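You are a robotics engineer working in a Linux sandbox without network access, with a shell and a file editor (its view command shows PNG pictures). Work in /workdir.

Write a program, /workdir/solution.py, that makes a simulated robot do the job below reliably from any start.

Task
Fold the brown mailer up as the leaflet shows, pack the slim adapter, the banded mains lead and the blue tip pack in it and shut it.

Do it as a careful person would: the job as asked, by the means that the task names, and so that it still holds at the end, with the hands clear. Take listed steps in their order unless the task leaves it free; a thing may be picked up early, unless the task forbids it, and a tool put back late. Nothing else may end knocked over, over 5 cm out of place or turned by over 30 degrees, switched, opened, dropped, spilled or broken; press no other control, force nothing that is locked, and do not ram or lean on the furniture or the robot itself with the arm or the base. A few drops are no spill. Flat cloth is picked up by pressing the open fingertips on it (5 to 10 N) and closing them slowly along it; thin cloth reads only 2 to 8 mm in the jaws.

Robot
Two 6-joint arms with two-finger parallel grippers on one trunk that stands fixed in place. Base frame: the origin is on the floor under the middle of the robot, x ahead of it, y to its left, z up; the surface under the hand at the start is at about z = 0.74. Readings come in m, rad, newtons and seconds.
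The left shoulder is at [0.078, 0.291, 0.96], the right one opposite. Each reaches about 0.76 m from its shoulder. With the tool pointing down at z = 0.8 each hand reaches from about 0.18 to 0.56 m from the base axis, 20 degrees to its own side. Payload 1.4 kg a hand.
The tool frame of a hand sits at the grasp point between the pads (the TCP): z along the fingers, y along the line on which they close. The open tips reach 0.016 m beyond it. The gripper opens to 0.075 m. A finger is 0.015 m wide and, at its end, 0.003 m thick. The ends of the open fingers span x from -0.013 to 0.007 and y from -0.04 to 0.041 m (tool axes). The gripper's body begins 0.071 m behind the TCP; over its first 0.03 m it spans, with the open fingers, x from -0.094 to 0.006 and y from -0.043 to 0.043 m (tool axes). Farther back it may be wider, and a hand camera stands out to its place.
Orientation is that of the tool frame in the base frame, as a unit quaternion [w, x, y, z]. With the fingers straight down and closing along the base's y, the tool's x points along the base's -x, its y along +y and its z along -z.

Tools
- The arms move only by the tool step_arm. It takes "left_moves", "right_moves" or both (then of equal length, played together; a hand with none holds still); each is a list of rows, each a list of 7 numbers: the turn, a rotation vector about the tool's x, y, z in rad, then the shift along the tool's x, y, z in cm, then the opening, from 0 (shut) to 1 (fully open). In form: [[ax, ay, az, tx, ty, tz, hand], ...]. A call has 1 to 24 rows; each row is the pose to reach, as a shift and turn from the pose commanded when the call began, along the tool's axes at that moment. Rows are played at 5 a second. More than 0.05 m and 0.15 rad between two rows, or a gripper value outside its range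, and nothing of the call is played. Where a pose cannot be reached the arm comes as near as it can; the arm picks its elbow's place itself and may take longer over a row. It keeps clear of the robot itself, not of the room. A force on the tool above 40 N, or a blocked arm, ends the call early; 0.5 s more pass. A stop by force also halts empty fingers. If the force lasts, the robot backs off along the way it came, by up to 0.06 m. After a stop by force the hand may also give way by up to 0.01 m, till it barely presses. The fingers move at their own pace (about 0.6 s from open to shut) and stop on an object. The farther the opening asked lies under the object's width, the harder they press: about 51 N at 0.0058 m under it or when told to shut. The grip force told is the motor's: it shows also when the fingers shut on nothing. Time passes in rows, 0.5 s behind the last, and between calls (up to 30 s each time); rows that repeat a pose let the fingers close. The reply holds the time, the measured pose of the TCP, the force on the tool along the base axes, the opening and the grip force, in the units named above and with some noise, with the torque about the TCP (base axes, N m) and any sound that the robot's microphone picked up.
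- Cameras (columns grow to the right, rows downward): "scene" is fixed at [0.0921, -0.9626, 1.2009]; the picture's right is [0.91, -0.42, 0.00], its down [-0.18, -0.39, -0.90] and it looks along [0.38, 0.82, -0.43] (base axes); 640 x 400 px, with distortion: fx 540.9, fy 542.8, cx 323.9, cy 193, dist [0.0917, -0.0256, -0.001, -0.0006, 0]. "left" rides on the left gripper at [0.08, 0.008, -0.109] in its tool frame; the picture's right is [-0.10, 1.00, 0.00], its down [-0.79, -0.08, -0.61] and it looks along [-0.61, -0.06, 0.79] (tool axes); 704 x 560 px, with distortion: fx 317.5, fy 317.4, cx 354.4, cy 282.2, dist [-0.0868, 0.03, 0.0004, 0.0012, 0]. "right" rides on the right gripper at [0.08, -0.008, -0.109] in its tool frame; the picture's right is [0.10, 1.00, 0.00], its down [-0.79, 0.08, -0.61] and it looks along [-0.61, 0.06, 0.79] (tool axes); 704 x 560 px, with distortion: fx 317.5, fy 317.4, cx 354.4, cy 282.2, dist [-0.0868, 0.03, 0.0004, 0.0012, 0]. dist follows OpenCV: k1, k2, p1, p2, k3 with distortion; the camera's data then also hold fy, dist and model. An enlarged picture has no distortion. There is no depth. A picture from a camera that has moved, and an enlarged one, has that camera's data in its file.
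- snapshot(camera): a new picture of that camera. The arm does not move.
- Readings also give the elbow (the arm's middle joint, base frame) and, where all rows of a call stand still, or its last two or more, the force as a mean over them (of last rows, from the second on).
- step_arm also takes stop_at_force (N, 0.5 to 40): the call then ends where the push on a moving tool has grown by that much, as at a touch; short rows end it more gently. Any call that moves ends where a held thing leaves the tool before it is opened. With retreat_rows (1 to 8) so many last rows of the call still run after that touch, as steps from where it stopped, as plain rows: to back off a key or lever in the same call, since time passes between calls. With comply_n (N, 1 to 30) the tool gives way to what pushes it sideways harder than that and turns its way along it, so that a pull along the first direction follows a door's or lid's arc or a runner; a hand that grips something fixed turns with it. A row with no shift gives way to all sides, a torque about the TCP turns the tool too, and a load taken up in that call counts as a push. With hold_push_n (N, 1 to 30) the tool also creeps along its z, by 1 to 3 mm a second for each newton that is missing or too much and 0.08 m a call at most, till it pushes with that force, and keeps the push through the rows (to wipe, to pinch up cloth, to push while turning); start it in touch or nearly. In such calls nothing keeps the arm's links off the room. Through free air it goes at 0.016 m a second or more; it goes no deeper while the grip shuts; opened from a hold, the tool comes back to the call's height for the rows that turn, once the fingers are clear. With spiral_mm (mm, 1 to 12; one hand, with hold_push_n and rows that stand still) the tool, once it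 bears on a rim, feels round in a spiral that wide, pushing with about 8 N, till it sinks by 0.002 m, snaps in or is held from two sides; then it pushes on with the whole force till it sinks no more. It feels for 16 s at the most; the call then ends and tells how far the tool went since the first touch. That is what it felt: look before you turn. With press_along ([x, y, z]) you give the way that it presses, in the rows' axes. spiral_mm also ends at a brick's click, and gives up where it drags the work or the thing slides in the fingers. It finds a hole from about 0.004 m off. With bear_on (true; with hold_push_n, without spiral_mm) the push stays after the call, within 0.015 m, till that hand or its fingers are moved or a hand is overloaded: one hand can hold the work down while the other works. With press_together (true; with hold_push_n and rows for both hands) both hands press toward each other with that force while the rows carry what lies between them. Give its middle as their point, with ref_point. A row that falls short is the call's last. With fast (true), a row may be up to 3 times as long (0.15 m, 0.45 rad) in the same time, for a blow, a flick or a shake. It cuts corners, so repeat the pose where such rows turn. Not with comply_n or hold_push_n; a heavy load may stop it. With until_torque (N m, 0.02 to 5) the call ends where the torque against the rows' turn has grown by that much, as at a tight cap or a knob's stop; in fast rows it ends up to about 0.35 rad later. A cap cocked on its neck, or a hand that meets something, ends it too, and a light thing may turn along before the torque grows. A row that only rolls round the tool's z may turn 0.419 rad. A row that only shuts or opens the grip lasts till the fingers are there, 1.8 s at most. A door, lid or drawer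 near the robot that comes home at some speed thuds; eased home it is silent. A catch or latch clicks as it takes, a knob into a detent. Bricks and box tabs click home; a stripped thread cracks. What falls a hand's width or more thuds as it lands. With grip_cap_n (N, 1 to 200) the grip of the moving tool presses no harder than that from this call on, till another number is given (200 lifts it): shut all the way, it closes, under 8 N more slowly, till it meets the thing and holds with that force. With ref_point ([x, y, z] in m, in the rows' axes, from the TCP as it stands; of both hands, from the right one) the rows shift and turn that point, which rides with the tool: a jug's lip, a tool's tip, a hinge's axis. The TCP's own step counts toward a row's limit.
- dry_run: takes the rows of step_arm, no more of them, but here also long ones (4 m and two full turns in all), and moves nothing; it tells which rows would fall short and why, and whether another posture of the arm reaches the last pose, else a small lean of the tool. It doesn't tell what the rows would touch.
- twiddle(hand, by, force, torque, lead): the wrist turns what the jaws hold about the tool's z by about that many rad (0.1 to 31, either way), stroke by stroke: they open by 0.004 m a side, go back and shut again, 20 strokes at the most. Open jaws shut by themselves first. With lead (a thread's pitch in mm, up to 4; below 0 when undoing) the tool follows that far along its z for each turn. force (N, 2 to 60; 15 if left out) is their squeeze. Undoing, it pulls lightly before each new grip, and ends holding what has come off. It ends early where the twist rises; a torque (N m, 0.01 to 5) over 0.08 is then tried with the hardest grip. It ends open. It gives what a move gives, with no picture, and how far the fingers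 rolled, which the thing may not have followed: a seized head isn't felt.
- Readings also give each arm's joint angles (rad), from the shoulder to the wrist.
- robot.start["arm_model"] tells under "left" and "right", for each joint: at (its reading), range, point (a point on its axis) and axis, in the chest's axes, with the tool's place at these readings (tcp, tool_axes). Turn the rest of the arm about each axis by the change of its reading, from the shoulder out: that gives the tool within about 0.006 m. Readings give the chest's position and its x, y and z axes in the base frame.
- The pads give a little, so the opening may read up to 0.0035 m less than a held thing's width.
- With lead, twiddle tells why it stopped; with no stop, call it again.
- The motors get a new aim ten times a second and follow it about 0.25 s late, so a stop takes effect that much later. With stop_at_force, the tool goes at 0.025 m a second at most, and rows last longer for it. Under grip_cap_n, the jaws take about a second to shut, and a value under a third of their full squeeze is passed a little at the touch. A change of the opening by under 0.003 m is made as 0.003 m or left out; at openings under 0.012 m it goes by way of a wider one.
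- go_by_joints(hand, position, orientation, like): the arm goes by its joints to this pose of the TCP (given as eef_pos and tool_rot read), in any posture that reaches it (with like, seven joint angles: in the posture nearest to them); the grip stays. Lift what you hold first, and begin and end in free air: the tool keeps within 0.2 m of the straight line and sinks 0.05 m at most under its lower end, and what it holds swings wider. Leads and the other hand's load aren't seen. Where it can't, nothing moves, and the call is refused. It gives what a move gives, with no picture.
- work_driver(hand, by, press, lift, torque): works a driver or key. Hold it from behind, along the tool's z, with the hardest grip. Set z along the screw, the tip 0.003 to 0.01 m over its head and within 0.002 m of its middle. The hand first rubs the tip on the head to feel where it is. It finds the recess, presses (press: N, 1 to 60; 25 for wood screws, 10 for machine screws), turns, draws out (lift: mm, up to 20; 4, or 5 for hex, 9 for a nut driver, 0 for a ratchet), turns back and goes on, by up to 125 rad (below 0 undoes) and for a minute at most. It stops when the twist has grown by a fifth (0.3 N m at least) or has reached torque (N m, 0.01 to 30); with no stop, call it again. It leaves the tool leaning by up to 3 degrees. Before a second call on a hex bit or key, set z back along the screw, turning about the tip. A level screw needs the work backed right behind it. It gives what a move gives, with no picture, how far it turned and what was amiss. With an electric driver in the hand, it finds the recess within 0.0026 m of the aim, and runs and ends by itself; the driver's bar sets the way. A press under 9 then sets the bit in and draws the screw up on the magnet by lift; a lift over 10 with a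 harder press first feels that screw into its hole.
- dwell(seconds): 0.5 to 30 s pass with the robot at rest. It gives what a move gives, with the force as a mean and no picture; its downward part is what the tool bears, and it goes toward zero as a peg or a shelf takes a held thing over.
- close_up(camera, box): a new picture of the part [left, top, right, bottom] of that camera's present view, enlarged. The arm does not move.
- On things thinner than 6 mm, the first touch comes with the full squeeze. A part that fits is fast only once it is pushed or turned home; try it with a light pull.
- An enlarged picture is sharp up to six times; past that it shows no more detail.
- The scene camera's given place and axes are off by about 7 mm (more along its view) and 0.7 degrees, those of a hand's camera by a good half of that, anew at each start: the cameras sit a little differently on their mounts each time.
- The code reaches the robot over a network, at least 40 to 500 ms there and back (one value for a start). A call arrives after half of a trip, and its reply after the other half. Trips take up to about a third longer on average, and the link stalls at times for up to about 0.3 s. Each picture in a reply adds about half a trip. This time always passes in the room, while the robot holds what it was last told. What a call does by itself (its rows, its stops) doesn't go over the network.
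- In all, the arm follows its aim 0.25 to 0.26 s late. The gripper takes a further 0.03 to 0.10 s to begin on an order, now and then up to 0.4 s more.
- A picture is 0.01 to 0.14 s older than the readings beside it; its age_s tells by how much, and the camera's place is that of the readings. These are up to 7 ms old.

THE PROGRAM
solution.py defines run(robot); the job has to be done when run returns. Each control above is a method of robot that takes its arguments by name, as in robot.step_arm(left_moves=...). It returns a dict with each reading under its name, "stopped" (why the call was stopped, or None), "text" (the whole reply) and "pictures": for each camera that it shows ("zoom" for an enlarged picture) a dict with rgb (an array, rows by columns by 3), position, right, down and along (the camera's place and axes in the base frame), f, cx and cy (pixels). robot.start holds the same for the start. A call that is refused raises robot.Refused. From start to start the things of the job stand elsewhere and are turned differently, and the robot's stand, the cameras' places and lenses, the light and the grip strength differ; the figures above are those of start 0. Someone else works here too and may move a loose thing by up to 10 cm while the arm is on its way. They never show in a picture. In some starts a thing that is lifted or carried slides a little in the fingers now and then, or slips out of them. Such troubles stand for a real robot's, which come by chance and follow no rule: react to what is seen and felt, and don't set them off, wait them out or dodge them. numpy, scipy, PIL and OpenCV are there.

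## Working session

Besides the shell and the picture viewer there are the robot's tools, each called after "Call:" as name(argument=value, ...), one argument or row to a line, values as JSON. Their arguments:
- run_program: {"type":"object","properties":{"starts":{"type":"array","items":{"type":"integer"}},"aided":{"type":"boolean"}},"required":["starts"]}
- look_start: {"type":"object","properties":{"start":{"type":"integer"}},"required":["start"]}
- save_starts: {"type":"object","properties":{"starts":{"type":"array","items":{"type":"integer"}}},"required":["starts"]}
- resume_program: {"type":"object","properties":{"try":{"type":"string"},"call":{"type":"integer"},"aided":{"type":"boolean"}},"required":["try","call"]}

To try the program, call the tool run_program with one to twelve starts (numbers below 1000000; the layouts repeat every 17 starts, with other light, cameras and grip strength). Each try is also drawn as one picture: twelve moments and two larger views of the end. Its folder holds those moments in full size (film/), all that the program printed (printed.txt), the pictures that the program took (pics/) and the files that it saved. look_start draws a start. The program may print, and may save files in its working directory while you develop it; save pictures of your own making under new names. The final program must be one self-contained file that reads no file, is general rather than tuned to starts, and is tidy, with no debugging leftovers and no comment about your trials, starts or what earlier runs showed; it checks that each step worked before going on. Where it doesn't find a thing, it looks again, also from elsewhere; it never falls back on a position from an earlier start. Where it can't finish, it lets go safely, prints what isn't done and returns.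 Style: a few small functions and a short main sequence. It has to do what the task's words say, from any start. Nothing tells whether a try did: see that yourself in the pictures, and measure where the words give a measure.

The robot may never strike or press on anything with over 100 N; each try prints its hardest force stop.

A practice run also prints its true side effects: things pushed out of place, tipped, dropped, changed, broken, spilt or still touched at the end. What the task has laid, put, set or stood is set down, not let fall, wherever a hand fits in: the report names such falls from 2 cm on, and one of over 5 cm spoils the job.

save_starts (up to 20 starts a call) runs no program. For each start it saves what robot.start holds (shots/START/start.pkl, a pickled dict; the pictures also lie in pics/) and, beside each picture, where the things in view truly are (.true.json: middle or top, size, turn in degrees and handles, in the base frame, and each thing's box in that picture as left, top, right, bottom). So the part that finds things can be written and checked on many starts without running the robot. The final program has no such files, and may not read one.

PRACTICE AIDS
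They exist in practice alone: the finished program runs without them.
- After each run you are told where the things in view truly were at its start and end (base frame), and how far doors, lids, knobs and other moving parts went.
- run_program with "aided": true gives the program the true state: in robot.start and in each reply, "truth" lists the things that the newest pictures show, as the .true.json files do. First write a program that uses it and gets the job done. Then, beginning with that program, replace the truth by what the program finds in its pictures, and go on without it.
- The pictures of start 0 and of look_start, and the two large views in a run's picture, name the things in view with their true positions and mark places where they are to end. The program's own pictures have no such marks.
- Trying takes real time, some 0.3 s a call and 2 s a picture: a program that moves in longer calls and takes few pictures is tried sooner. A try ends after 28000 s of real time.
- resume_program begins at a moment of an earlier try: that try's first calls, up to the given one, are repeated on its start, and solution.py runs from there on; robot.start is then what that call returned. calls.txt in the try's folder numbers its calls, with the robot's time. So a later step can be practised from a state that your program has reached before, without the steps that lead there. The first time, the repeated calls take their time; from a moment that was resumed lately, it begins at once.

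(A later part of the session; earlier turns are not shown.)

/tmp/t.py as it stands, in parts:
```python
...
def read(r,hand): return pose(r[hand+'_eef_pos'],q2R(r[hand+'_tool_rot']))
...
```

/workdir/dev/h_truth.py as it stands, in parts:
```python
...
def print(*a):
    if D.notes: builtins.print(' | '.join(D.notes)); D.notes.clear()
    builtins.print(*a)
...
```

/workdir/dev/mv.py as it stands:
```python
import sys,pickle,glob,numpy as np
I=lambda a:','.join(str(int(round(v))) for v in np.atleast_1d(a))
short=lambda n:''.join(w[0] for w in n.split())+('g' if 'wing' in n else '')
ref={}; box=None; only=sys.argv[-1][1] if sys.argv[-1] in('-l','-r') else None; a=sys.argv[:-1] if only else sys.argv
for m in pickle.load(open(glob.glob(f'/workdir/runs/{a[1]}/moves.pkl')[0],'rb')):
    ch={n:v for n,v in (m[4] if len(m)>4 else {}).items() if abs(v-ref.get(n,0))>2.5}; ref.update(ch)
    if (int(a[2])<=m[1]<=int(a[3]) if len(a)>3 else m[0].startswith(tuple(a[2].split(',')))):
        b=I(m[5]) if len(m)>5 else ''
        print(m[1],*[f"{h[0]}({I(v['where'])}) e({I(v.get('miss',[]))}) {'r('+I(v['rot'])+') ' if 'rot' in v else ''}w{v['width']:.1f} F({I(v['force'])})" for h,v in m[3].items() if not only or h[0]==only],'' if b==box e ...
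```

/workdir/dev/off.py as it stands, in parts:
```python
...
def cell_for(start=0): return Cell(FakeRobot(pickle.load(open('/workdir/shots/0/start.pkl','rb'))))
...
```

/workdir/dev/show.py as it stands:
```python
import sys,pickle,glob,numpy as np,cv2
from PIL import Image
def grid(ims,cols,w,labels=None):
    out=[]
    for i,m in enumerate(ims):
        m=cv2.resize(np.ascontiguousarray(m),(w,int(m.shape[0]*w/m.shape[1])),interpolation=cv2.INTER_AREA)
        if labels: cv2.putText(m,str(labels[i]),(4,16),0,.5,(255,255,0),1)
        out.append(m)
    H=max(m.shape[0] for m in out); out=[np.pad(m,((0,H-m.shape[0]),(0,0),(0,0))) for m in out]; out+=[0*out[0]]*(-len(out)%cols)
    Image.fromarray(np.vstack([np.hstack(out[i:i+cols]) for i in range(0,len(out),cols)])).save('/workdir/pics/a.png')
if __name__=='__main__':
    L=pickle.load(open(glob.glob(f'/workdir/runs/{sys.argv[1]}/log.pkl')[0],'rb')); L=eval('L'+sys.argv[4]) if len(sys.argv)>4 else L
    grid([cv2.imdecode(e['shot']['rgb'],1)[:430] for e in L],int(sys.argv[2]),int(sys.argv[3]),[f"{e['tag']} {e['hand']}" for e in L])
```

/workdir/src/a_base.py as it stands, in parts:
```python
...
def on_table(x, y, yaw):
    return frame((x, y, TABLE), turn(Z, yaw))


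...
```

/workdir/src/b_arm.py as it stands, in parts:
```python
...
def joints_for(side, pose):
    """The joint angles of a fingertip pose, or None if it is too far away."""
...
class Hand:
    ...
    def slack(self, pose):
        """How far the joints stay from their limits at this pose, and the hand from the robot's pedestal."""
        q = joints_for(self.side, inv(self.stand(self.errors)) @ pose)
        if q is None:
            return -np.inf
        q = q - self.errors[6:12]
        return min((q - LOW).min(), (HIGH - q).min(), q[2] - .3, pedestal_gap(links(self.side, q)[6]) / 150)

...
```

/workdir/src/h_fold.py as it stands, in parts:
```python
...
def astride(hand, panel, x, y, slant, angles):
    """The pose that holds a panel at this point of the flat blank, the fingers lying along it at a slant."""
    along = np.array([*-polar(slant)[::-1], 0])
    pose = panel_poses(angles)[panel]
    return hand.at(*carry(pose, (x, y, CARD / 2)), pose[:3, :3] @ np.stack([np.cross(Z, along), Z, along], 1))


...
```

```bash
cd /workdir/dev; cat > t39.py <<'E'
exec(open('off.py').read())
c=cell_for(); h=c.right
for x0,y0 in (375,88),(353,80),(390,0):
    c.mailer.pose=on_table(x0,y0,-90)
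    for slant in 28,38,48,58:
        P=[astride(h,'tuck',30,y,slant,{'back':90,'tuck':a}) for a,y in ((10,330),(10,288),(40,288),(74,288),(86,288),(98,288),(50,335))]
        print(x0,y0,slant,np.array([h.slack(p) for p in P]),joints_for(-1,P[5]))
E
python3 t39.py; python3 mv.py 095_start4 20. -r
```

```text
375 88 28 [ 0.32  0.51  0.9   0.64  0.26 -0.16  0.83] [ 1.07  0.84  2.28 -1.69  2.15 -1.72]
375 88 38 [ 0.59  0.75  0.9   0.6   0.19 -0.19  0.79] [ 1.    0.8   2.38 -1.72  1.9  -1.7 ]
375 88 48 [ 0.84  0.98  0.92  0.5   0.13 -0.2   0.81] [ 0.91  0.77  2.44 -1.74  1.64 -1.68]
375 88 58 [ 0.82  0.81  0.92  0.41  0.1  -0.19  0.74] [ 0.81  0.75  2.47 -1.72  1.37 -1.67]
353 80 28 [ 0.41  0.58  0.82  0.49  0.22 -0.22  0.71] [ 1.12  0.82  2.35 -1.76  2.19 -1.73]
353 80 38 [ 0.65  0.8   0.87  0.47  0.14 -0.25  0.74] [ 1.05  0.79  2.45 -1.79  1.95 -1.7 ]
353 80 48 [ 0.88  0.99  0.92  0.47  0.08 -0.27  0.73] [ 0.96  0.76  2.52 -1.8   1.68 -1.69]
353 80 58 [ 0.83  0.82  0.82  0.38  0.04 -0.26  0.66] [ 0.85  0.73  2.56 -1.79  1.4  -1.68]
390 0 28 [ 0.39  0.56  1.    0.5   0.09 -0.37  0.83] [ 0.88  0.79  2.56 -1.91  1.96 -1.69]
390 0 38 [ 0.57  0.72  0.93  0.43  0.03 -0.4   0.73] [ 0.78  0.77  2.62 -1.93  1.68 -1.67]
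390 0 48 [ 0.74  0.86  0.85  0.4  -0.01 -0.4   0.65] [ 0.67  0.75  2.65 -1.93  1.4  -1.66]
390 0 58 [ 0.68  0.67  0.79  0.36 -0.02 -0.36  0.59] [ 0.55  0.73  2.65 -1.89  1.1  -1.65]
466 r(30,57,262) e(-1,5,-5) r(1,0,-1) w75.1 F(-4,-2,-4) [-1,-1,0]
467 r(27,58,223) e(-3,0,-2) r(0,0,0) w75.1 F(0,1,2) 
468 r(26,58,222) e(-4,0,-3) r(0,0,0) w2.0 F(0,1,4) [0,1,0] t8
469 r(25,29,200) e(-4,-3,-2) r(0,0,1) w2.0 F(0,0,6) [-1,1,1] l3 t71
470 r(31,44,217) e(0,-1,-1) r(0,0,0) w2.0 F(-2,-1,-1) [1,0,0] t37
471 r(30,42,217) e(0,-2,-2) r(0,0,0) w37.1 F(-3,-2,-2) 
472 r(192,-18,234) e(2,2,4) r(1,-1,-1) w37.1 F(2,2,2) 
473 r(161,-42,200) e(-1,-1,0) r(0,0,0) w75.1 F(-4,0,-3) 
```

```bash
cd /workdir; ls; wc -l src/*; cat src/a_base.py src/b_arm.py
```

```text
dev
pics
runs
shots
solution.py
src
start0
   82 src/a_base.py
  257 src/b_arm.py
   61 src/c_card.py
  244 src/d_vision.py
  129 src/e_things.py
   80 src/e_track.py
  119 src/f_setup.py
  189 src/g_pack.py
  281 src/h_fold.py
  102 src/i_lid.py
  117 src/z_cell.py
 1661 total
"""Fold a roll-end mailer from its flat blank, pack three things in it and shut it.

Lengths are in mm and forces in N; angles are in degrees, but joint angles in rad.
The mailer's frame lies on the table under the middle of its floor: x to the right, y toward
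the lid, z up. Every step is written for the right hand; the left one plays its mirror image.
"""
from collections import namedtuple
from contextlib import suppress
from itertools import product

import cv2
import numpy as np
from numpy.linalg import inv, norm
from scipy import ndimage
from scipy.optimize import least_squares
from scipy.spatial.transform import Rotation

TABLE = 740.
X, Y, Z = np.eye(3)


class Trouble(Exception):
    """A step did not work out."""


# ---------------------------------------------------------------- frames

def spin(vector):
    """The rotation matrix of a rotation vector in rad."""
    return cv2.Rodrigues(np.asarray(vector, float))[0]


def turn(axis, degrees):
    return spin(np.radians(degrees) * np.asarray(axis, float))


def unspin(rotation):
    return Rotation.from_matrix(rotation).as_rotvec()


def frame(place=(0, 0, 0), rotation=np.eye(3)):
    pose = np.eye(4)
    pose[:3, :3], pose[:3, 3] = rotation, place
    return pose


def nudge(six):
    """The frame of a shift and a rotation vector."""
    return frame(six[:3], spin(six[3:6]))


def on_table(x, y, yaw):
    return frame((x, y, TABLE), turn(Z, yaw))


def heading(pose):
    return np.degrees(np.arctan2(pose[1, 0], pose[0, 0]))


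def carry(pose, points):
    return np.asarray(points, float) @ pose[:3, :3].T + pose[:3, 3]


def between(a, b, share):
    rotation = a[:3, :3] @ spin(share * unspin(a[:3, :3].T @ b[:3, :3]))
    return frame(a[:3, 3] + share * (b[:3, 3] - a[:3, 3]), rotation)


def strides(a, b, shift, degrees):
    """How many steps of at most this size lead from one pose to the other."""
    step = inv(a) @ b
    return int(np.ceil(max(norm(step[:3, 3]) / shift, np.degrees(norm(unspin(step[:3, :3]))) / degrees)))


def polar(degrees, radius=1.):
    return radius * np.array([np.cos(np.radians(degrees)), np.sin(np.radians(degrees))])


def aim(camera, inward=0, back=0):
    """A tool that points down with its camera at this azimuth, then leans in and away from the robot."""
    return spin(np.radians([back, inward, 0])) @ turn(Z, camera) @ np.diag([1., -1, -1])


# ---------------------------------------------------------------- arms

LOW = np.array([-2.58, -1.535, .035, -1.535, .035, -2.059])
HIGH = np.array([3.01, 2.059, 3.054, 1.535, 3.106, 2.059])
STIFFNESS = np.array([80, 80, 80, 10, 10, 10]) * 1000.       # N mm per rad
FRICTION = np.array([.0073, .0078, .008, .02, .02, .015])    # rad by which an unloaded joint trails
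LOAD_FRICTION = np.array([0, 2.3, 2.3, 6, 0, 0]) * 1e-6      # rad more per N mm
SAG = np.array([0, -.0025, -.0045, 0, 0, 0])
BACKLASH = np.array([.0022, 0, 0, 0, .0023, 0])              # rad by which a link trails its motor
FLEX = .11 / STIFFNESS                                       # rad per N mm that the readings don't show
MASSES = ((1, (0, 0, 132), 1.2), (2, (130, 0, 60), 1.), (3, (40, 0, -50), .4), (6, (-30, 0, -124), .9))
TIP = frame((0, 0, 14))      # the fingertips, from the TCP; all poses below are theirs
WRIST = np.array([-44, 0, -180.3])
BULK = [(x, y * sign, z) for sign in (1, -1) for x, y, z in      # corners of the jaws and of the camera
        ((7, 68, -64), (7, 68, -100), (-94, 68, -64), (-94, 68, -100), (100, 14, -120), (100, 14, -148))]
PEDESTAL = np.array([166, 425, 862])     # its upper front corner
DOWN = np.diag([-1., 1, -1])
OPEN = 75.
FINGER = OPEN / 2
BRISK, STEADY = (35, 8), (20, 5.7)   # mm and degrees a row


def links(side, q):
    """The frames of the six joints and of the fingertips."""
    square = np.pi / 2
    steps = [((60, 300 * side, 960), -side * q[0] * Z), ((20, 0, 0), q[1] * Y), ((0, 0, 264), (q[2] - square) * Y),
             ((245, 0, 60), (q[3] - square) * Y), ((0, 0, -74), side * (q[4] - square) * X),
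             ((0, 0, 0), side * q[5] * Z), (WRIST, np.pi * Y)]
    chain = [np.eye(4)]
    for place, vector in steps:
        chain.append(chain[-1] @ frame(place, spin(vector)))
    return chain[1:]


def joints_for(side, pose):
    """The joint angles of a fingertip pose, or None if it is too far away."""
    wrist = carry(pose, WRIST) - (60, 300 * side, 960)
    swing = np.arctan2(wrist[1], wrist[0])
    wrist, tool = spin(-swing * Z) @ wrist, spin(-swing * Z) @ pose[:3, :3]
    roll, pitch = np.arcsin(np.clip(tool[1, 2], -1, 1)), np.arctan2(-tool[0, 2], -tool[2, 2])
    out, up = wrist[0] - 20 + 74 * np.sin(pitch), wrist[2] + 74 * np.cos(pitch)
    upper, fore = 264, np.hypot(245, 60)
    cosine = (out ** 2 + up ** 2 - upper ** 2 - fore ** 2) / (2 * upper * fore)
    if abs(cosine) > 1:
        return None
    bend = np.arccos(cosine)
    shoulder = np.arctan2(out, up) - np.arctan2(fore * np.sin(bend), upper + fore * cosine)
    elbow = bend + np.arctan2(60, 245)
    rest = (spin(pitch * Y) @ spin(roll * X)).T @ tool @ DOWN
    return np.array([-side * swing, shoulder, elbow, pitch + np.pi - shoulder - elbow,
                     np.pi / 2 + side * roll, side * np.arctan2(rest[1, 0], rest[0, 0])])


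def jacobian(side, q):
    chain = links(side, q)
    axes = (-side * Z, Y, Y, Y, side * X, side * Z)
    axes = [link[:3, :3] @ axis for link, axis in zip(chain, axes)]
    return np.array([[*np.cross(axis, chain[6][:3, 3] - link[:3, 3]), *axis] for axis, link in zip(axes, chain)]).T


def gravity_load(side, q):
    chain, load = links(side, q), np.zeros(6)
    for link, middle, mass in MASSES:
        for j in range(1, min(link, 3) + 1):
            load[j] += np.cross(carry(chain[link], middle) - chain[j][:3, 3], 9.81 * mass * Z) @ chain[j][:3, 1]
    return load


def pedestal_gap(pose):
    return (np.abs(carry(pose, BULK)) - PEDESTAL).max(1).min()


Leg = namedtuple('Leg', 'hand poses grip push relax')
Order = namedtuple('Order', 'told goal travel push')


class Hand:
    """One arm: where it truly is, where it is meant to be, and what it is told so that it gets there."""

    def __init__(self, cell, name):
        self.cell, self.name = cell, name
        self.side = 1 if name == 'left' else -1
        self.errors = np.zeros(18)       # of the shoulder's place, the joints' zeros and the camera's mount
        shot = cell.reply['pictures'][name]
        axes = Rotation.from_matrix(np.array([shot['right'], shot['down'], shot['along']]).T).as_matrix()
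        self.given_mount = inv(self.reading()) @ frame(1000 * np.array(shot['position']), axes)
        self.opening = OPEN
        self.order, self.adrift = None, True
        self.take_stock()

    @property
    def other(self):
        return self.cell.right if self is self.cell.left else self.cell.left

    @property
    def width(self):
        return 1000 * self.cell.reply[self.name + '_gripper_width']

    def reading(self):
        w, x, y, z = self.cell.reply[self.name + '_tool_rot']
        place = 1000 * np.array(self.cell.reply[self.name + '_eef_pos'])
        return frame(place, Rotation.from_quat([x, y, z, w]).as_matrix()) @ TIP

    def joints(self):
        """The links' angles, but for the errors of their zeros."""
        q = joints_for(self.side, self.reading())
        return q - FLEX * gravity_load(self.side, q) - BACKLASH * self.order.travel

    def take_stock(self):
        """Go on from where the arm stands; what it was last told is then known only roughly."""
        self.order, self.adrift = Order(self.reading(), None, np.zeros(6), np.zeros(6)), True
        self.order = self.order._replace(goal=self.joints())

    def anchor(self):
        """In free air: give the present order as an absolute pose, so that relative rows start from a known one."""
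        if self.adrift:
            tcp = self.order.told @ inv(TIP)
            self.cell.call('go_by_joints', hand=self.name, position=(tcp[:3, 3] / 1000).tolist(),
                           orientation=np.roll(Rotation.from_matrix(tcp[:3, :3]).as_quat(), 1).tolist(),
                           like=self.cell.reply[self.name + '_joint angles'])
            self.adrift = False

    def stand(self, errors):
        shoulder = frame((60, 300 * self.side, 960))
        return shoulder @ nudge(errors) @ inv(shoulder)

    def pose(self, q=None, errors=None):
        """The true fingertip pose at these joint angles."""
        q, errors = self.joints() if q is None else q, self.errors if errors is None else errors
        return self.stand(errors) @ links(self.side, q + errors[6:12])[6]

    def mount(self, errors=None):
        """The camera's true pose in the fingertips' frame."""
        return self.given_mount @ nudge((self.errors if errors is None else errors)[12:])

    def goal(self):
        return self.pose(self.order.goal)

    def slack(self, pose):
        """How far the joints stay from their limits at this pose, and the hand from the robot's pedestal."""
        q = joints_for(self.side, inv(self.stand(self.errors)) @ pose)
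        if q is None:
            return -np.inf
        q = q - self.errors[6:12]
        return min((q - LOW).min(), (HIGH - q).min(), q[2] - .3, pedestal_gap(links(self.side, q)[6]) / 150)

    def solve(self, pose):
        """The joint angles for a true pose; at a joint's limit the tool's lean gives way."""
        pose, zero = inv(self.stand(self.errors)) @ pose, self.errors[6:12]
        q = joints_for(self.side, pose)
        if q is None:
            raise Trouble(f'a place is out of the {self.name} hand\'s reach')
        low, high, weight = LOW + zero + .06, HIGH + zero - .06, np.array([1, 1, 1, 30, 30, 30])
        for _ in range(6 if (q < low).any() or (q > high).any() else 0):
            q = np.clip(q, low, high)
            free, now = (q > low) & (q < high), links(self.side, q)[6]
            miss = np.r_[(pose - now)[:3, 3], unspin(pose[:3, :3] @ now[:3, :3].T)]
            rates = jacobian(self.side, q)[:, free]
            q[free] += np.linalg.lstsq(rates * weight[:, None], weight * miss, rcond=None)[0]
        return q - zero

    def lead(self, q, travel, push):
        """The order that makes the soft joints come to rest at q, pushing with this force and torque.

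        Where that order would lie in the pedestal, the hand pushes less and leans away from it.
        """
        flip, axes = np.array([-self.side, 1, 1]), self.cell.mailer.pose[:3, :3]
        full = jacobian(self.side, q).T @ np.r_[axes @ (flip * push[:3]), axes @ (-self.side * flip * push[3:])]
        weight = gravity_load(self.side, q)
        for give in np.linspace(0, 1, 41):
            torque = (1 - give) * full
            trail = FRICTION + BACKLASH + LOAD_FRICTION * np.abs(weight + torque)
            told = q + SAG + FLEX * weight + trail * travel + torque / STIFFNESS
            told = links(self.side, np.clip(told, LOW, HIGH))[6]
            told[:3, :3] = turn(Y, 12 * give) @ told[:3, :3]
            if pedestal_gap(told) > 1 + 3 * self.cell.attempt:
                break
        return Order(told, q, travel, push)

    def at(self, x, y, z, tool, finger=0, within=None):
        """The pose that puts the point `finger` along the jaws at this place of the mailer's (mirrored) frame."""
        flip, swap = np.diag([-self.side, 1, 1]), np.diag([1, -self.side, 1])
        local = frame(flip @ (np.array([x, y, z]) - finger * tool[:, 1]), flip @ tool @ swap)
        return (self.cell.mailer.pose if within is None else within) @ local

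    def where(self, finger=0):
        return carry(inv(self.cell.mailer.pose) @ self.pose(), (0, -self.side * finger, 0)) * (-self.side, 1, 1)

    def to(self, *poses, grip=None, push=None, relax=False):
        """This hand's part in a move: poses to pass, the jaws' opening, and the force (and torque) to end with."""
        push = self.order.push if push is None else np.r_[push, np.zeros(5)][:6]
        return Leg(self, poses or (self.goal(),), self.opening if grip is None else grip, push, relax)

    def go(self, *poses, grip=None, push=None, relax=False, **how):
        move(self.to(*poses, grip=grip, push=push, relax=relax), **how)


def stations(legs, pace, least):
    """The hands' poses row by row, in step with each other."""
    rows, last = [], [leg.hand.goal() for leg in legs]
    for i in range(max(len(leg.poses) for leg in legs)):
        ahead = [leg.poses[min(i, len(leg.poses) - 1)] for leg in legs]
        count = max(least, *(strides(a, b, *pace) for a, b in zip(last, ahead)))
        rows += [[between(a, b, (k + 1) / count) for a, b in zip(last, ahead)] for k in range(count)]
        last = ahead
    return rows


def orders(legs, rows):
    """What the hands are told row by row, with more rows where an order would jump."""
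    told, last = [], [leg.hand.order for leg in legs]
    for i, poses in enumerate(rows):
        share, ahead = (i + 1) / len(rows), []
        for leg, pose, before in zip(legs, poses, last):
            hand, q = leg.hand, leg.hand.solve(pose)
            travel = np.clip(before.travel + (q - before.goal) / .003, -1, 1)
            ahead.append(hand.lead(q, hand.order.travel * (1 - share) if leg.relax else travel,
                                   hand.order.push + share * (leg.push - hand.order.push)))
        count = max(1, *(strides(a.told, b.told, 46, 8.3) for a, b in zip(last, ahead)))
        told += [[b._replace(told=between(a.told, b.told, (k + 1) / count)) for a, b in zip(last, ahead)]
                 for k in range(count)]
        last = ahead
    return told


def row_of(hand, told, opening):
    step = TIP @ inv(hand.order.told) @ told @ inv(TIP)
    return [*unspin(step[:3, :3]).tolist(), *(step[:3, 3] / 10).tolist(), float(opening / OPEN)]


def move(*legs, pace=STEADY, hold=1, least=1, ramp=False, squeeze=None):
    """Play the legs together. `hold` rows wait at the end; with `ramp` the jaws move in step with the way."""
    cell = legs[0].hand.cell
    pace = (pace, STEADY[1]) if np.isscalar(pace) else pace
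    told = orders(legs, stations(legs, pace, least))
    shares = [(i + 1) / len(told) if ramp else 1 for i in range(len(told))] + [1] * hold
    openings = [[leg.hand.opening + share * (leg.grip - leg.hand.opening) for leg in legs] for share in shares]
    told += told[-1:] * hold
    for first in range(0, len(told), 24):
        part = list(zip(told, openings))[first:first + 24]
        rows = {leg.hand.name + '_moves': [row_of(leg.hand, row[i].told, jaws[i]) for row, jaws in part]
                for i, leg in enumerate(legs)}
        reply = cell.call('step_arm', **rows, **({'grip_cap_n': squeeze} if squeeze else {}))
        for leg, order, opening in zip(legs, *part[-1]):
            leg.hand.order, leg.hand.opening = order, opening
        if reply['stopped']:
            idle = [hand.to() for hand in cell.hands if hand.order.push.any() and hand.name + '_moves' not in rows]
            for hand in cell.hands:
                hand.take_stock()
            if 'held thing' not in reply['stopped']:
                raise Trouble(reply['stopped'])
            return move(*(leg._replace(poses=leg.poses[-1:]) for leg in legs), *idle, pace=pace, hold=hold)
        if 'hand out of reach' in reply['text']:
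            for leg in legs:
                leg.hand.take_stock()
            raise Trouble('an arm fell short')
```

```bash
cd /workdir; cat src/c_card.py src/i_lid.py src/z_cell.py
```

```text
# ---------------------------------------------------------------- the mailer

CARD, WALL = 3., 69.      # the card's thickness and the folded mailer's height
Panel = namedtuple('Panel', 'parent hinge axis corners')
EAR = [(100, 67.5), (156, 67.5), (160, 71), (160, 114), (135, 127.5), (100, 130)]
HALF_TUCK = [(88, 256), (88, 297), (85, 309), (78, 316), (67, 318.5)]


def mirrored(corners):
    return [(-x, y) for x, y in corners[::-1]]


def blank_panels():
    """The blank's panels: each with its parent, its crease and its corners as it lies flat."""
    panels = {'floor': Panel(None, (0, 0), (1, 0), [(-103.2, -64), (103.2, -64), (103.2, 64), (-103.2, 64)]),
              'front': Panel('floor', (0, -64), (-1, 0), [(-100, -132), (100, -132), (100, -64), (-100, -64)]),
              'back': Panel('floor', (0, 64), (1, 0), [(-100, 64), (100, 64), (100, 132), (-100, 132)]),
              'lid': Panel('back', (0, 132), (1, 0), [(-92, 132), (92, 132), (92, 256), (-92, 256)]),
              'tuck': Panel('lid', (0, 256), (1, 0), HALF_TUCK + mirrored(HALF_TUCK))}
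    sides = {'front ear': ('front', 100, [(x, -y) for x, y in EAR[::-1]]),
             'back ear': ('back', 100, EAR),
             'outer wall': ('floor', 103.2, [(103.2, -65.5), (171.3, -65.5), (171.3, 65.5), (103.2, 65.5)]),
             'wall top': ('outer wall', 171.3, [(171.3, -61.5), (178.2, -61.3), (178.2, 61.3), (171.3, 61.5)]),
             'inner wall': ('wall top', 178.2, [(178.2, -61.3), (244.3, -58.5), (244.3, 58.5), (178.2, 61.3)]),
             'wing': ('lid', 92, [(92, 136), (105, 138), (117, 145), (130, 157), (142, 173), (151.5, 188),
                                  (151.5, 229), (92, 250)])}
    for side, sign in ('right', 1), ('left', -1):
        for name, (parent, x, corners) in sides.items():
            panels[f'{side} {name}'] = Panel(parent if parent in panels else f'{side} {parent}', (sign * x, 0),
                                             (0, -sign), corners if sign > 0 else mirrored(corners))
    return panels


PANELS = blank_panels()


def panel_poses(angles):
    """Each panel's pose in the mailer's frame, with the creases at these angles."""
    poses = {None: np.eye(4)}
    for name, panel in PANELS.items():
        hinge = frame((*panel.hinge, CARD / 2))
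        fold = frame(rotation=turn((*panel.axis, 0), angles.get(name, 0)))
        poses[name] = poses[panel.parent] @ hinge @ fold @ inv(hinge)
    return poses


class Mailer:
    """Where the mailer stands and how far each crease is folded."""

    def __init__(self):
        self.pose = on_table(385, 0, -90)
        self.angles = dict.fromkeys(list(PANELS)[1:], 0.)


    def stands(self):
        return self.angles['back'] > 45

    def holds(self, place):
        x, y, _ = carry(inv(self.pose), place[:3, 3])
        return self.stands() and abs(x) < 95 and abs(y) < 64

# ---------------------------------------------------------------- the lid

def on_lid(panel, x, y, z=1.5, **angles):
    """Where a point of the flat blank lies when the back wall stands, with the lid's creases at these angles."""
    return carry(panel_poses({'back': 90, **angles})[panel], (x, y, z))


def bend_wings(*hands):
    """Take both wings and bend them in as far as the hands can."""
    def wing(hand, angle, x=125):
        return astride(hand, 'right wing', x, 200 + .55 * (x - 125), 60, {'back': 90, 'right wing': angle})

    move(*(h.to(h.at(210, 0, 185, aim(0, 50, 10)), wing(h, 5, 185), grip=52) for h in hands), pace=BRISK, hold=0)
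    move(*(h.to(wing(h, 5)) for h in hands), pace=12)
    move(*(h.to(grip=0) for h in hands), squeeze=200, hold=3)
    move(*(h.to(*(wing(h, angle) for angle in (20, 35, 50, 65)), push=(0, 0, -2, 0, 0, -160)) for h in hands), hold=0)
    for hand in hands:
        hand.go(*(wing(hand, angle) for angle in (80, 96, 112)))
        hand.go(*(wing(hand, angle) for angle in (96, 80, 62)), push=0, pace=(20, 8), hold=0)
    move(*(h.to(grip=30) for h in hands), hold=2)
    move(*(h.to(wing(h, 62, 175), h.at(165, 15, 170, aim(-45, 55, 20))) for h in hands), pace=BRISK, hold=0)


def crease_wings(*hands):
    """Push both wings over onto the lid and pinch them there; they spring back square."""
    def jaws(x, ahead, grip, push=None, **how):
        move(*(h.to(h.at(x, 62.5 - ahead, 142.5, aim(0, 55, 0), grip / 2), grip=grip, push=push) for h in hands),
             ramp=True, **how)

    jaws(160, 33, 60, pace=BRISK, hold=0)
    jaws(122, 33, 55, pace=12)
    for x, ahead, grip, force in (100, 37, 52, 2), (85, 36, 44, 3.5), (66, 30, 35, 3), (64, 12, 16, 1):
        jaws(x, ahead, grip, -force * X, pace=8, least=3)
    move(*(h.to(h.at(64, 61, 142.5, aim(0, 55, 0)), grip=0, push=0) for h in hands), squeeze=25, hold=4)
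    jaws(66, 36, 44, squeeze=200, least=3, hold=0)
    jaws(125, 40, 55, pace=15, hold=0)
    move(*(h.to(h.at(190, 0, 170, aim(-30, 40, 15))) for h in hands), pace=BRISK, hold=0)


def bend_tuck(hand):
    """Take the tuck from above and bend it forward."""
    def tuck(angle, y=288):
        return astride(hand, 'tuck', 30, y, 28, {'back': 90, 'tuck': angle})

    hand.go(hand.at(170, -40, 220, aim(-45, 15, 22)), hand.at(70, 10, 290, aim(0, 25, 20)), tuck(10, 330),
            grip=OPEN, pace=BRISK, hold=0)
    hand.go(tuck(10), pace=12)
    hand.go(grip=0, squeeze=200, hold=3)
    hand.go(tuck(30), tuck(50), tuck(74), push=(0, 0, -4, 120), pace=(20, 4.6))
    hand.go(tuck(38), push=0, hold=0)
    hand.go(grip=FINGER, hold=2)
    hand.go(tuck(38, 335), hand.at(190, -20, 230, aim(-10, 30, 30)), pace=BRISK, hold=0)


def lower_lid(hand):
    """Draw the lid down by its tuck, pinch the tuck under and slip it in, with the other hand as a backstop."""
    helper, stop = hand.other, aim(-75, 52, -12)
    way_round = [helper.at(200, 30, 125, aim(-70, 45, 5)), helper.at(150, 88, 70, stop), helper.at(42, 88, 32, stop)]
    start, bent = (hand.cell.mailer.angles[name] for name in ('lid', 'tuck'))

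    def jaws(lid):
        return np.interp(lid, (25, 45), (0, OPEN))

    def on_tuck(lid, tuck, back, grip, off=0):
        return hand.at(*on_lid('tuck', -35, 292, off, lid=lid, tuck=tuck) + 2 * Z, aim(0, 30, back), grip / 2)

    def on_top(lid, back):
        return hand.at(*on_lid('lid', -35, 203, 0, lid=lid), aim(0, 30, back), -FINGER)

    def draw(pose, grip, ahead, down):
        move(hand.to(pose, grip=grip, push=(0, ahead, -down)), helper.to(push=-max(0, ahead - 2) * Y),
             ramp=True, pace=8)

    helper.go(*way_round, grip=0, squeeze=200, pace=BRISK, hold=0)
    helper.go(helper.at(42, 69, 25, stop), pace=10)
    hand.go(hand.at(150, 20, 275, aim(0, 30, 20)), hand.at(0, 65, 275, aim(0, 30, 18)),
            on_tuck(start, bent, 16, jaws(start), -22), grip=jaws(start), squeeze=200, pace=BRISK, hold=0)
    hand.go(on_tuck(start, bent, 16, jaws(start), -5), pace=10)
    for lid, tuck, ahead in (8, 46, -1), (25, 48, -.5), (45, 54, 0):
        if lid > start:
            draw(on_tuck(lid, max(tuck, bent), 10, jaws(lid)), jaws(lid), ahead, 2)
    for lid, tuck, back, grip, ahead, down in ((48, 72, 5, 70, 3, 2.5), (50, 95, -2, 60, 4, 2.5),
                                               (50, 114, -1, 53, 3, 3.5), (60, 114, 9, 53, 2, 4.5),
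                                               (72, 112, 20, 54, 1, 6)):
        draw(on_tuck(lid, max(tuck, bent), back, grip), grip, ahead, down)
    draw(on_top(75, 0), OPEN, -1.5, 5)
    draw(on_top(86, 0), OPEN, -1.5, 6)
    hand.go(on_top(76, 0), push=0, pace=6, hold=0)
    hand.go(frame(70 * Z) @ hand.goal(), hold=0)
    helper.go(*way_round[::-1], pace=BRISK, hold=0)


def press_lid(hand):
    """Press the lid home."""
    tool = aim(0, 20, 10)
    hand.go(hand.at(25, -30, 135, tool), grip=0, pace=BRISK, hold=2)
    for y, z, force in (-34, 98, 2), (-38, 85, 3), (-40, 75, 4), (-40, 70, 6), (-40, 70, 12):
        hand.go(hand.at(25, y, z, tool), push=-force * Z, pace=8)
    hand.go(push=-2 * Z, least=3)
    hand.go(hand.at(25, -40, 120, tool), push=0, pace=8)


# ---------------------------------------------------------------- the job

class Cell:
    """The robot with its two hands, and what is known of the mailer."""

    def __init__(self, robot):
        self.robot, self.reply, self.mailer = robot, robot.start, Mailer()
        self.left, self.right = Hand(self, 'left'), Hand(self, 'right')
        self.hands = self.left, self.right
        self.rounds = []          # sightings of the flat blank
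        self.places = {}          # where each thing was last seen
        self.taken = None         # the map's cells that are not free table
        self.station = STATIONS[0]    # the pose at which the mailer is folded
        self.load = None          # the grasp of the thing that is being carried, and where it came from
        self.attempt = 0          # how often the present step has been tried before

    def call(self, control, **arguments):
        try:
            reply = getattr(self.robot, control)(**arguments)
        except self.robot.Refused as refusal:
            raise Trouble(str(refusal))
        if 'left_eef_pos' in reply:
            self.reply = reply
        return reply


def let_go(cell):
    """Put back what is being carried; then ease off, loosen both grips and draw the hands away."""
    load, cell.load = cell.load, None
    if load:
        set_down(*load, holding(*load, CARRY_HEIGHT))
    move(*(h.to(push=0, relax=True) for h in cell.hands), least=2, hold=0)
    move(*(h.to(grip=min(OPEN, h.width + 20)) for h in cell.hands), hold=2)
    low = [h for h in cell.hands if h.where()[2] < 170]
    for hand in low:
        backed = hand.goal() @ frame(-40 * Z)
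        hand.go(backed, frame(max(0, 90 - hand.where()[2]) * Z) @ backed, hold=0)
    rest(*cell.hands)


def attempt(cell, action, *arguments):
    """Do one action; if it runs into trouble, let go."""
    try:
        action(*arguments)
    except Trouble as trouble:
        print(f'{action.__name__}: {trouble}')
        let_go(cell)


def ensure(action, hands, creases):
    """Repeat a folding action until it is seen to be done; `creases` gives each one's least and usual angle."""
    cell = hands[0].cell
    creases = {name if name in PANELS else f'{hand.name} {name}': pair
               for hand in hands for name, pair in creases.items()}
    for cell.attempt in range(5):
        attempt(cell, action, *hands)
        look(cell, {name: usual for name, (_, usual) in creases.items()})
        open_ones = [name for name, (least, _) in creases.items() if cell.mailer.angles[name] < least]
        if not open_ones:
            return
    raise Trouble(f'the {open_ones[0]} would not fold')


def see_to(cell, thing, action, done):
    """Repeat an action on a thing until it is seen to be done."""
    for cell.attempt in range(8):
        if done(cell, thing):
            return
        attempt(cell, action, cell, thing)
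    raise Trouble(f'could not {action.__name__} the {thing.name}')


def fold_mailer(cell):
    left, right = [cell.left], [cell.right]
    survey(cell)
    square_blank(cell)
    rest(*cell.hands)
    for hand in right, left:
        ensure(prise_flap, hand, {'inner wall': (11, 15)})
        ensure(prise_back_ear, hand, {'back ear': (10, 15)})
    ensure(prise_front, right, {'front': (7, 11)})
    ensure(raise_front, right, {'front': (77, 86), 'left front ear': (-90, -36), 'right front ear': (-90, -36)})
    for hand in right, left:
        ensure(fold_front_ear, hand, {'front ear': (78, 87)})
    ensure(right_front, right, {'front': (81, 87)})
    for hand in right, left:
        ensure(fold_back_ear, hand, {'back ear': (82, 90)})
    for hand in right, left:
        ensure(fold_side, hand, {'outer wall': (83, 90), 'wall top': (0, 81), 'inner wall': (0, 98), 'back': (0, 90)})


def pack_things(cell):
    for thing in THINGS:
        see_to(cell, thing, pack, packed)


def shut_mailer(cell):
    ensure(bend_wings, cell.hands, {'wing': (40, 57)})
    ensure(crease_wings, cell.hands, {'wing': (86, 94)})
    ensure(bend_tuck, [cell.right], {'tuck': (22, 34), 'lid': (-20, 0)})
    ensure(lower_lid, [cell.right], {'lid': (60, 84), 'tuck': (80, 95)})
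    ensure(press_lid, [cell.right], {'lid': (86, 91), 'tuck': (80, 89)})


def run(robot):
    cell = Cell(robot)
    to_do = {'folded': fold_mailer, 'packed': pack_things, 'shut': shut_mailer}
    try:
        for done, stage in list(to_do.items()):
            stage(cell)
            del to_do[done]
        print('The mailer is folded, packed and shut.')
    except Trouble as trouble:
        with suppress(Trouble):
            let_go(cell)
        print(f'Stopped because {trouble}. The mailer is not {", not ".join(to_do)}.')
```

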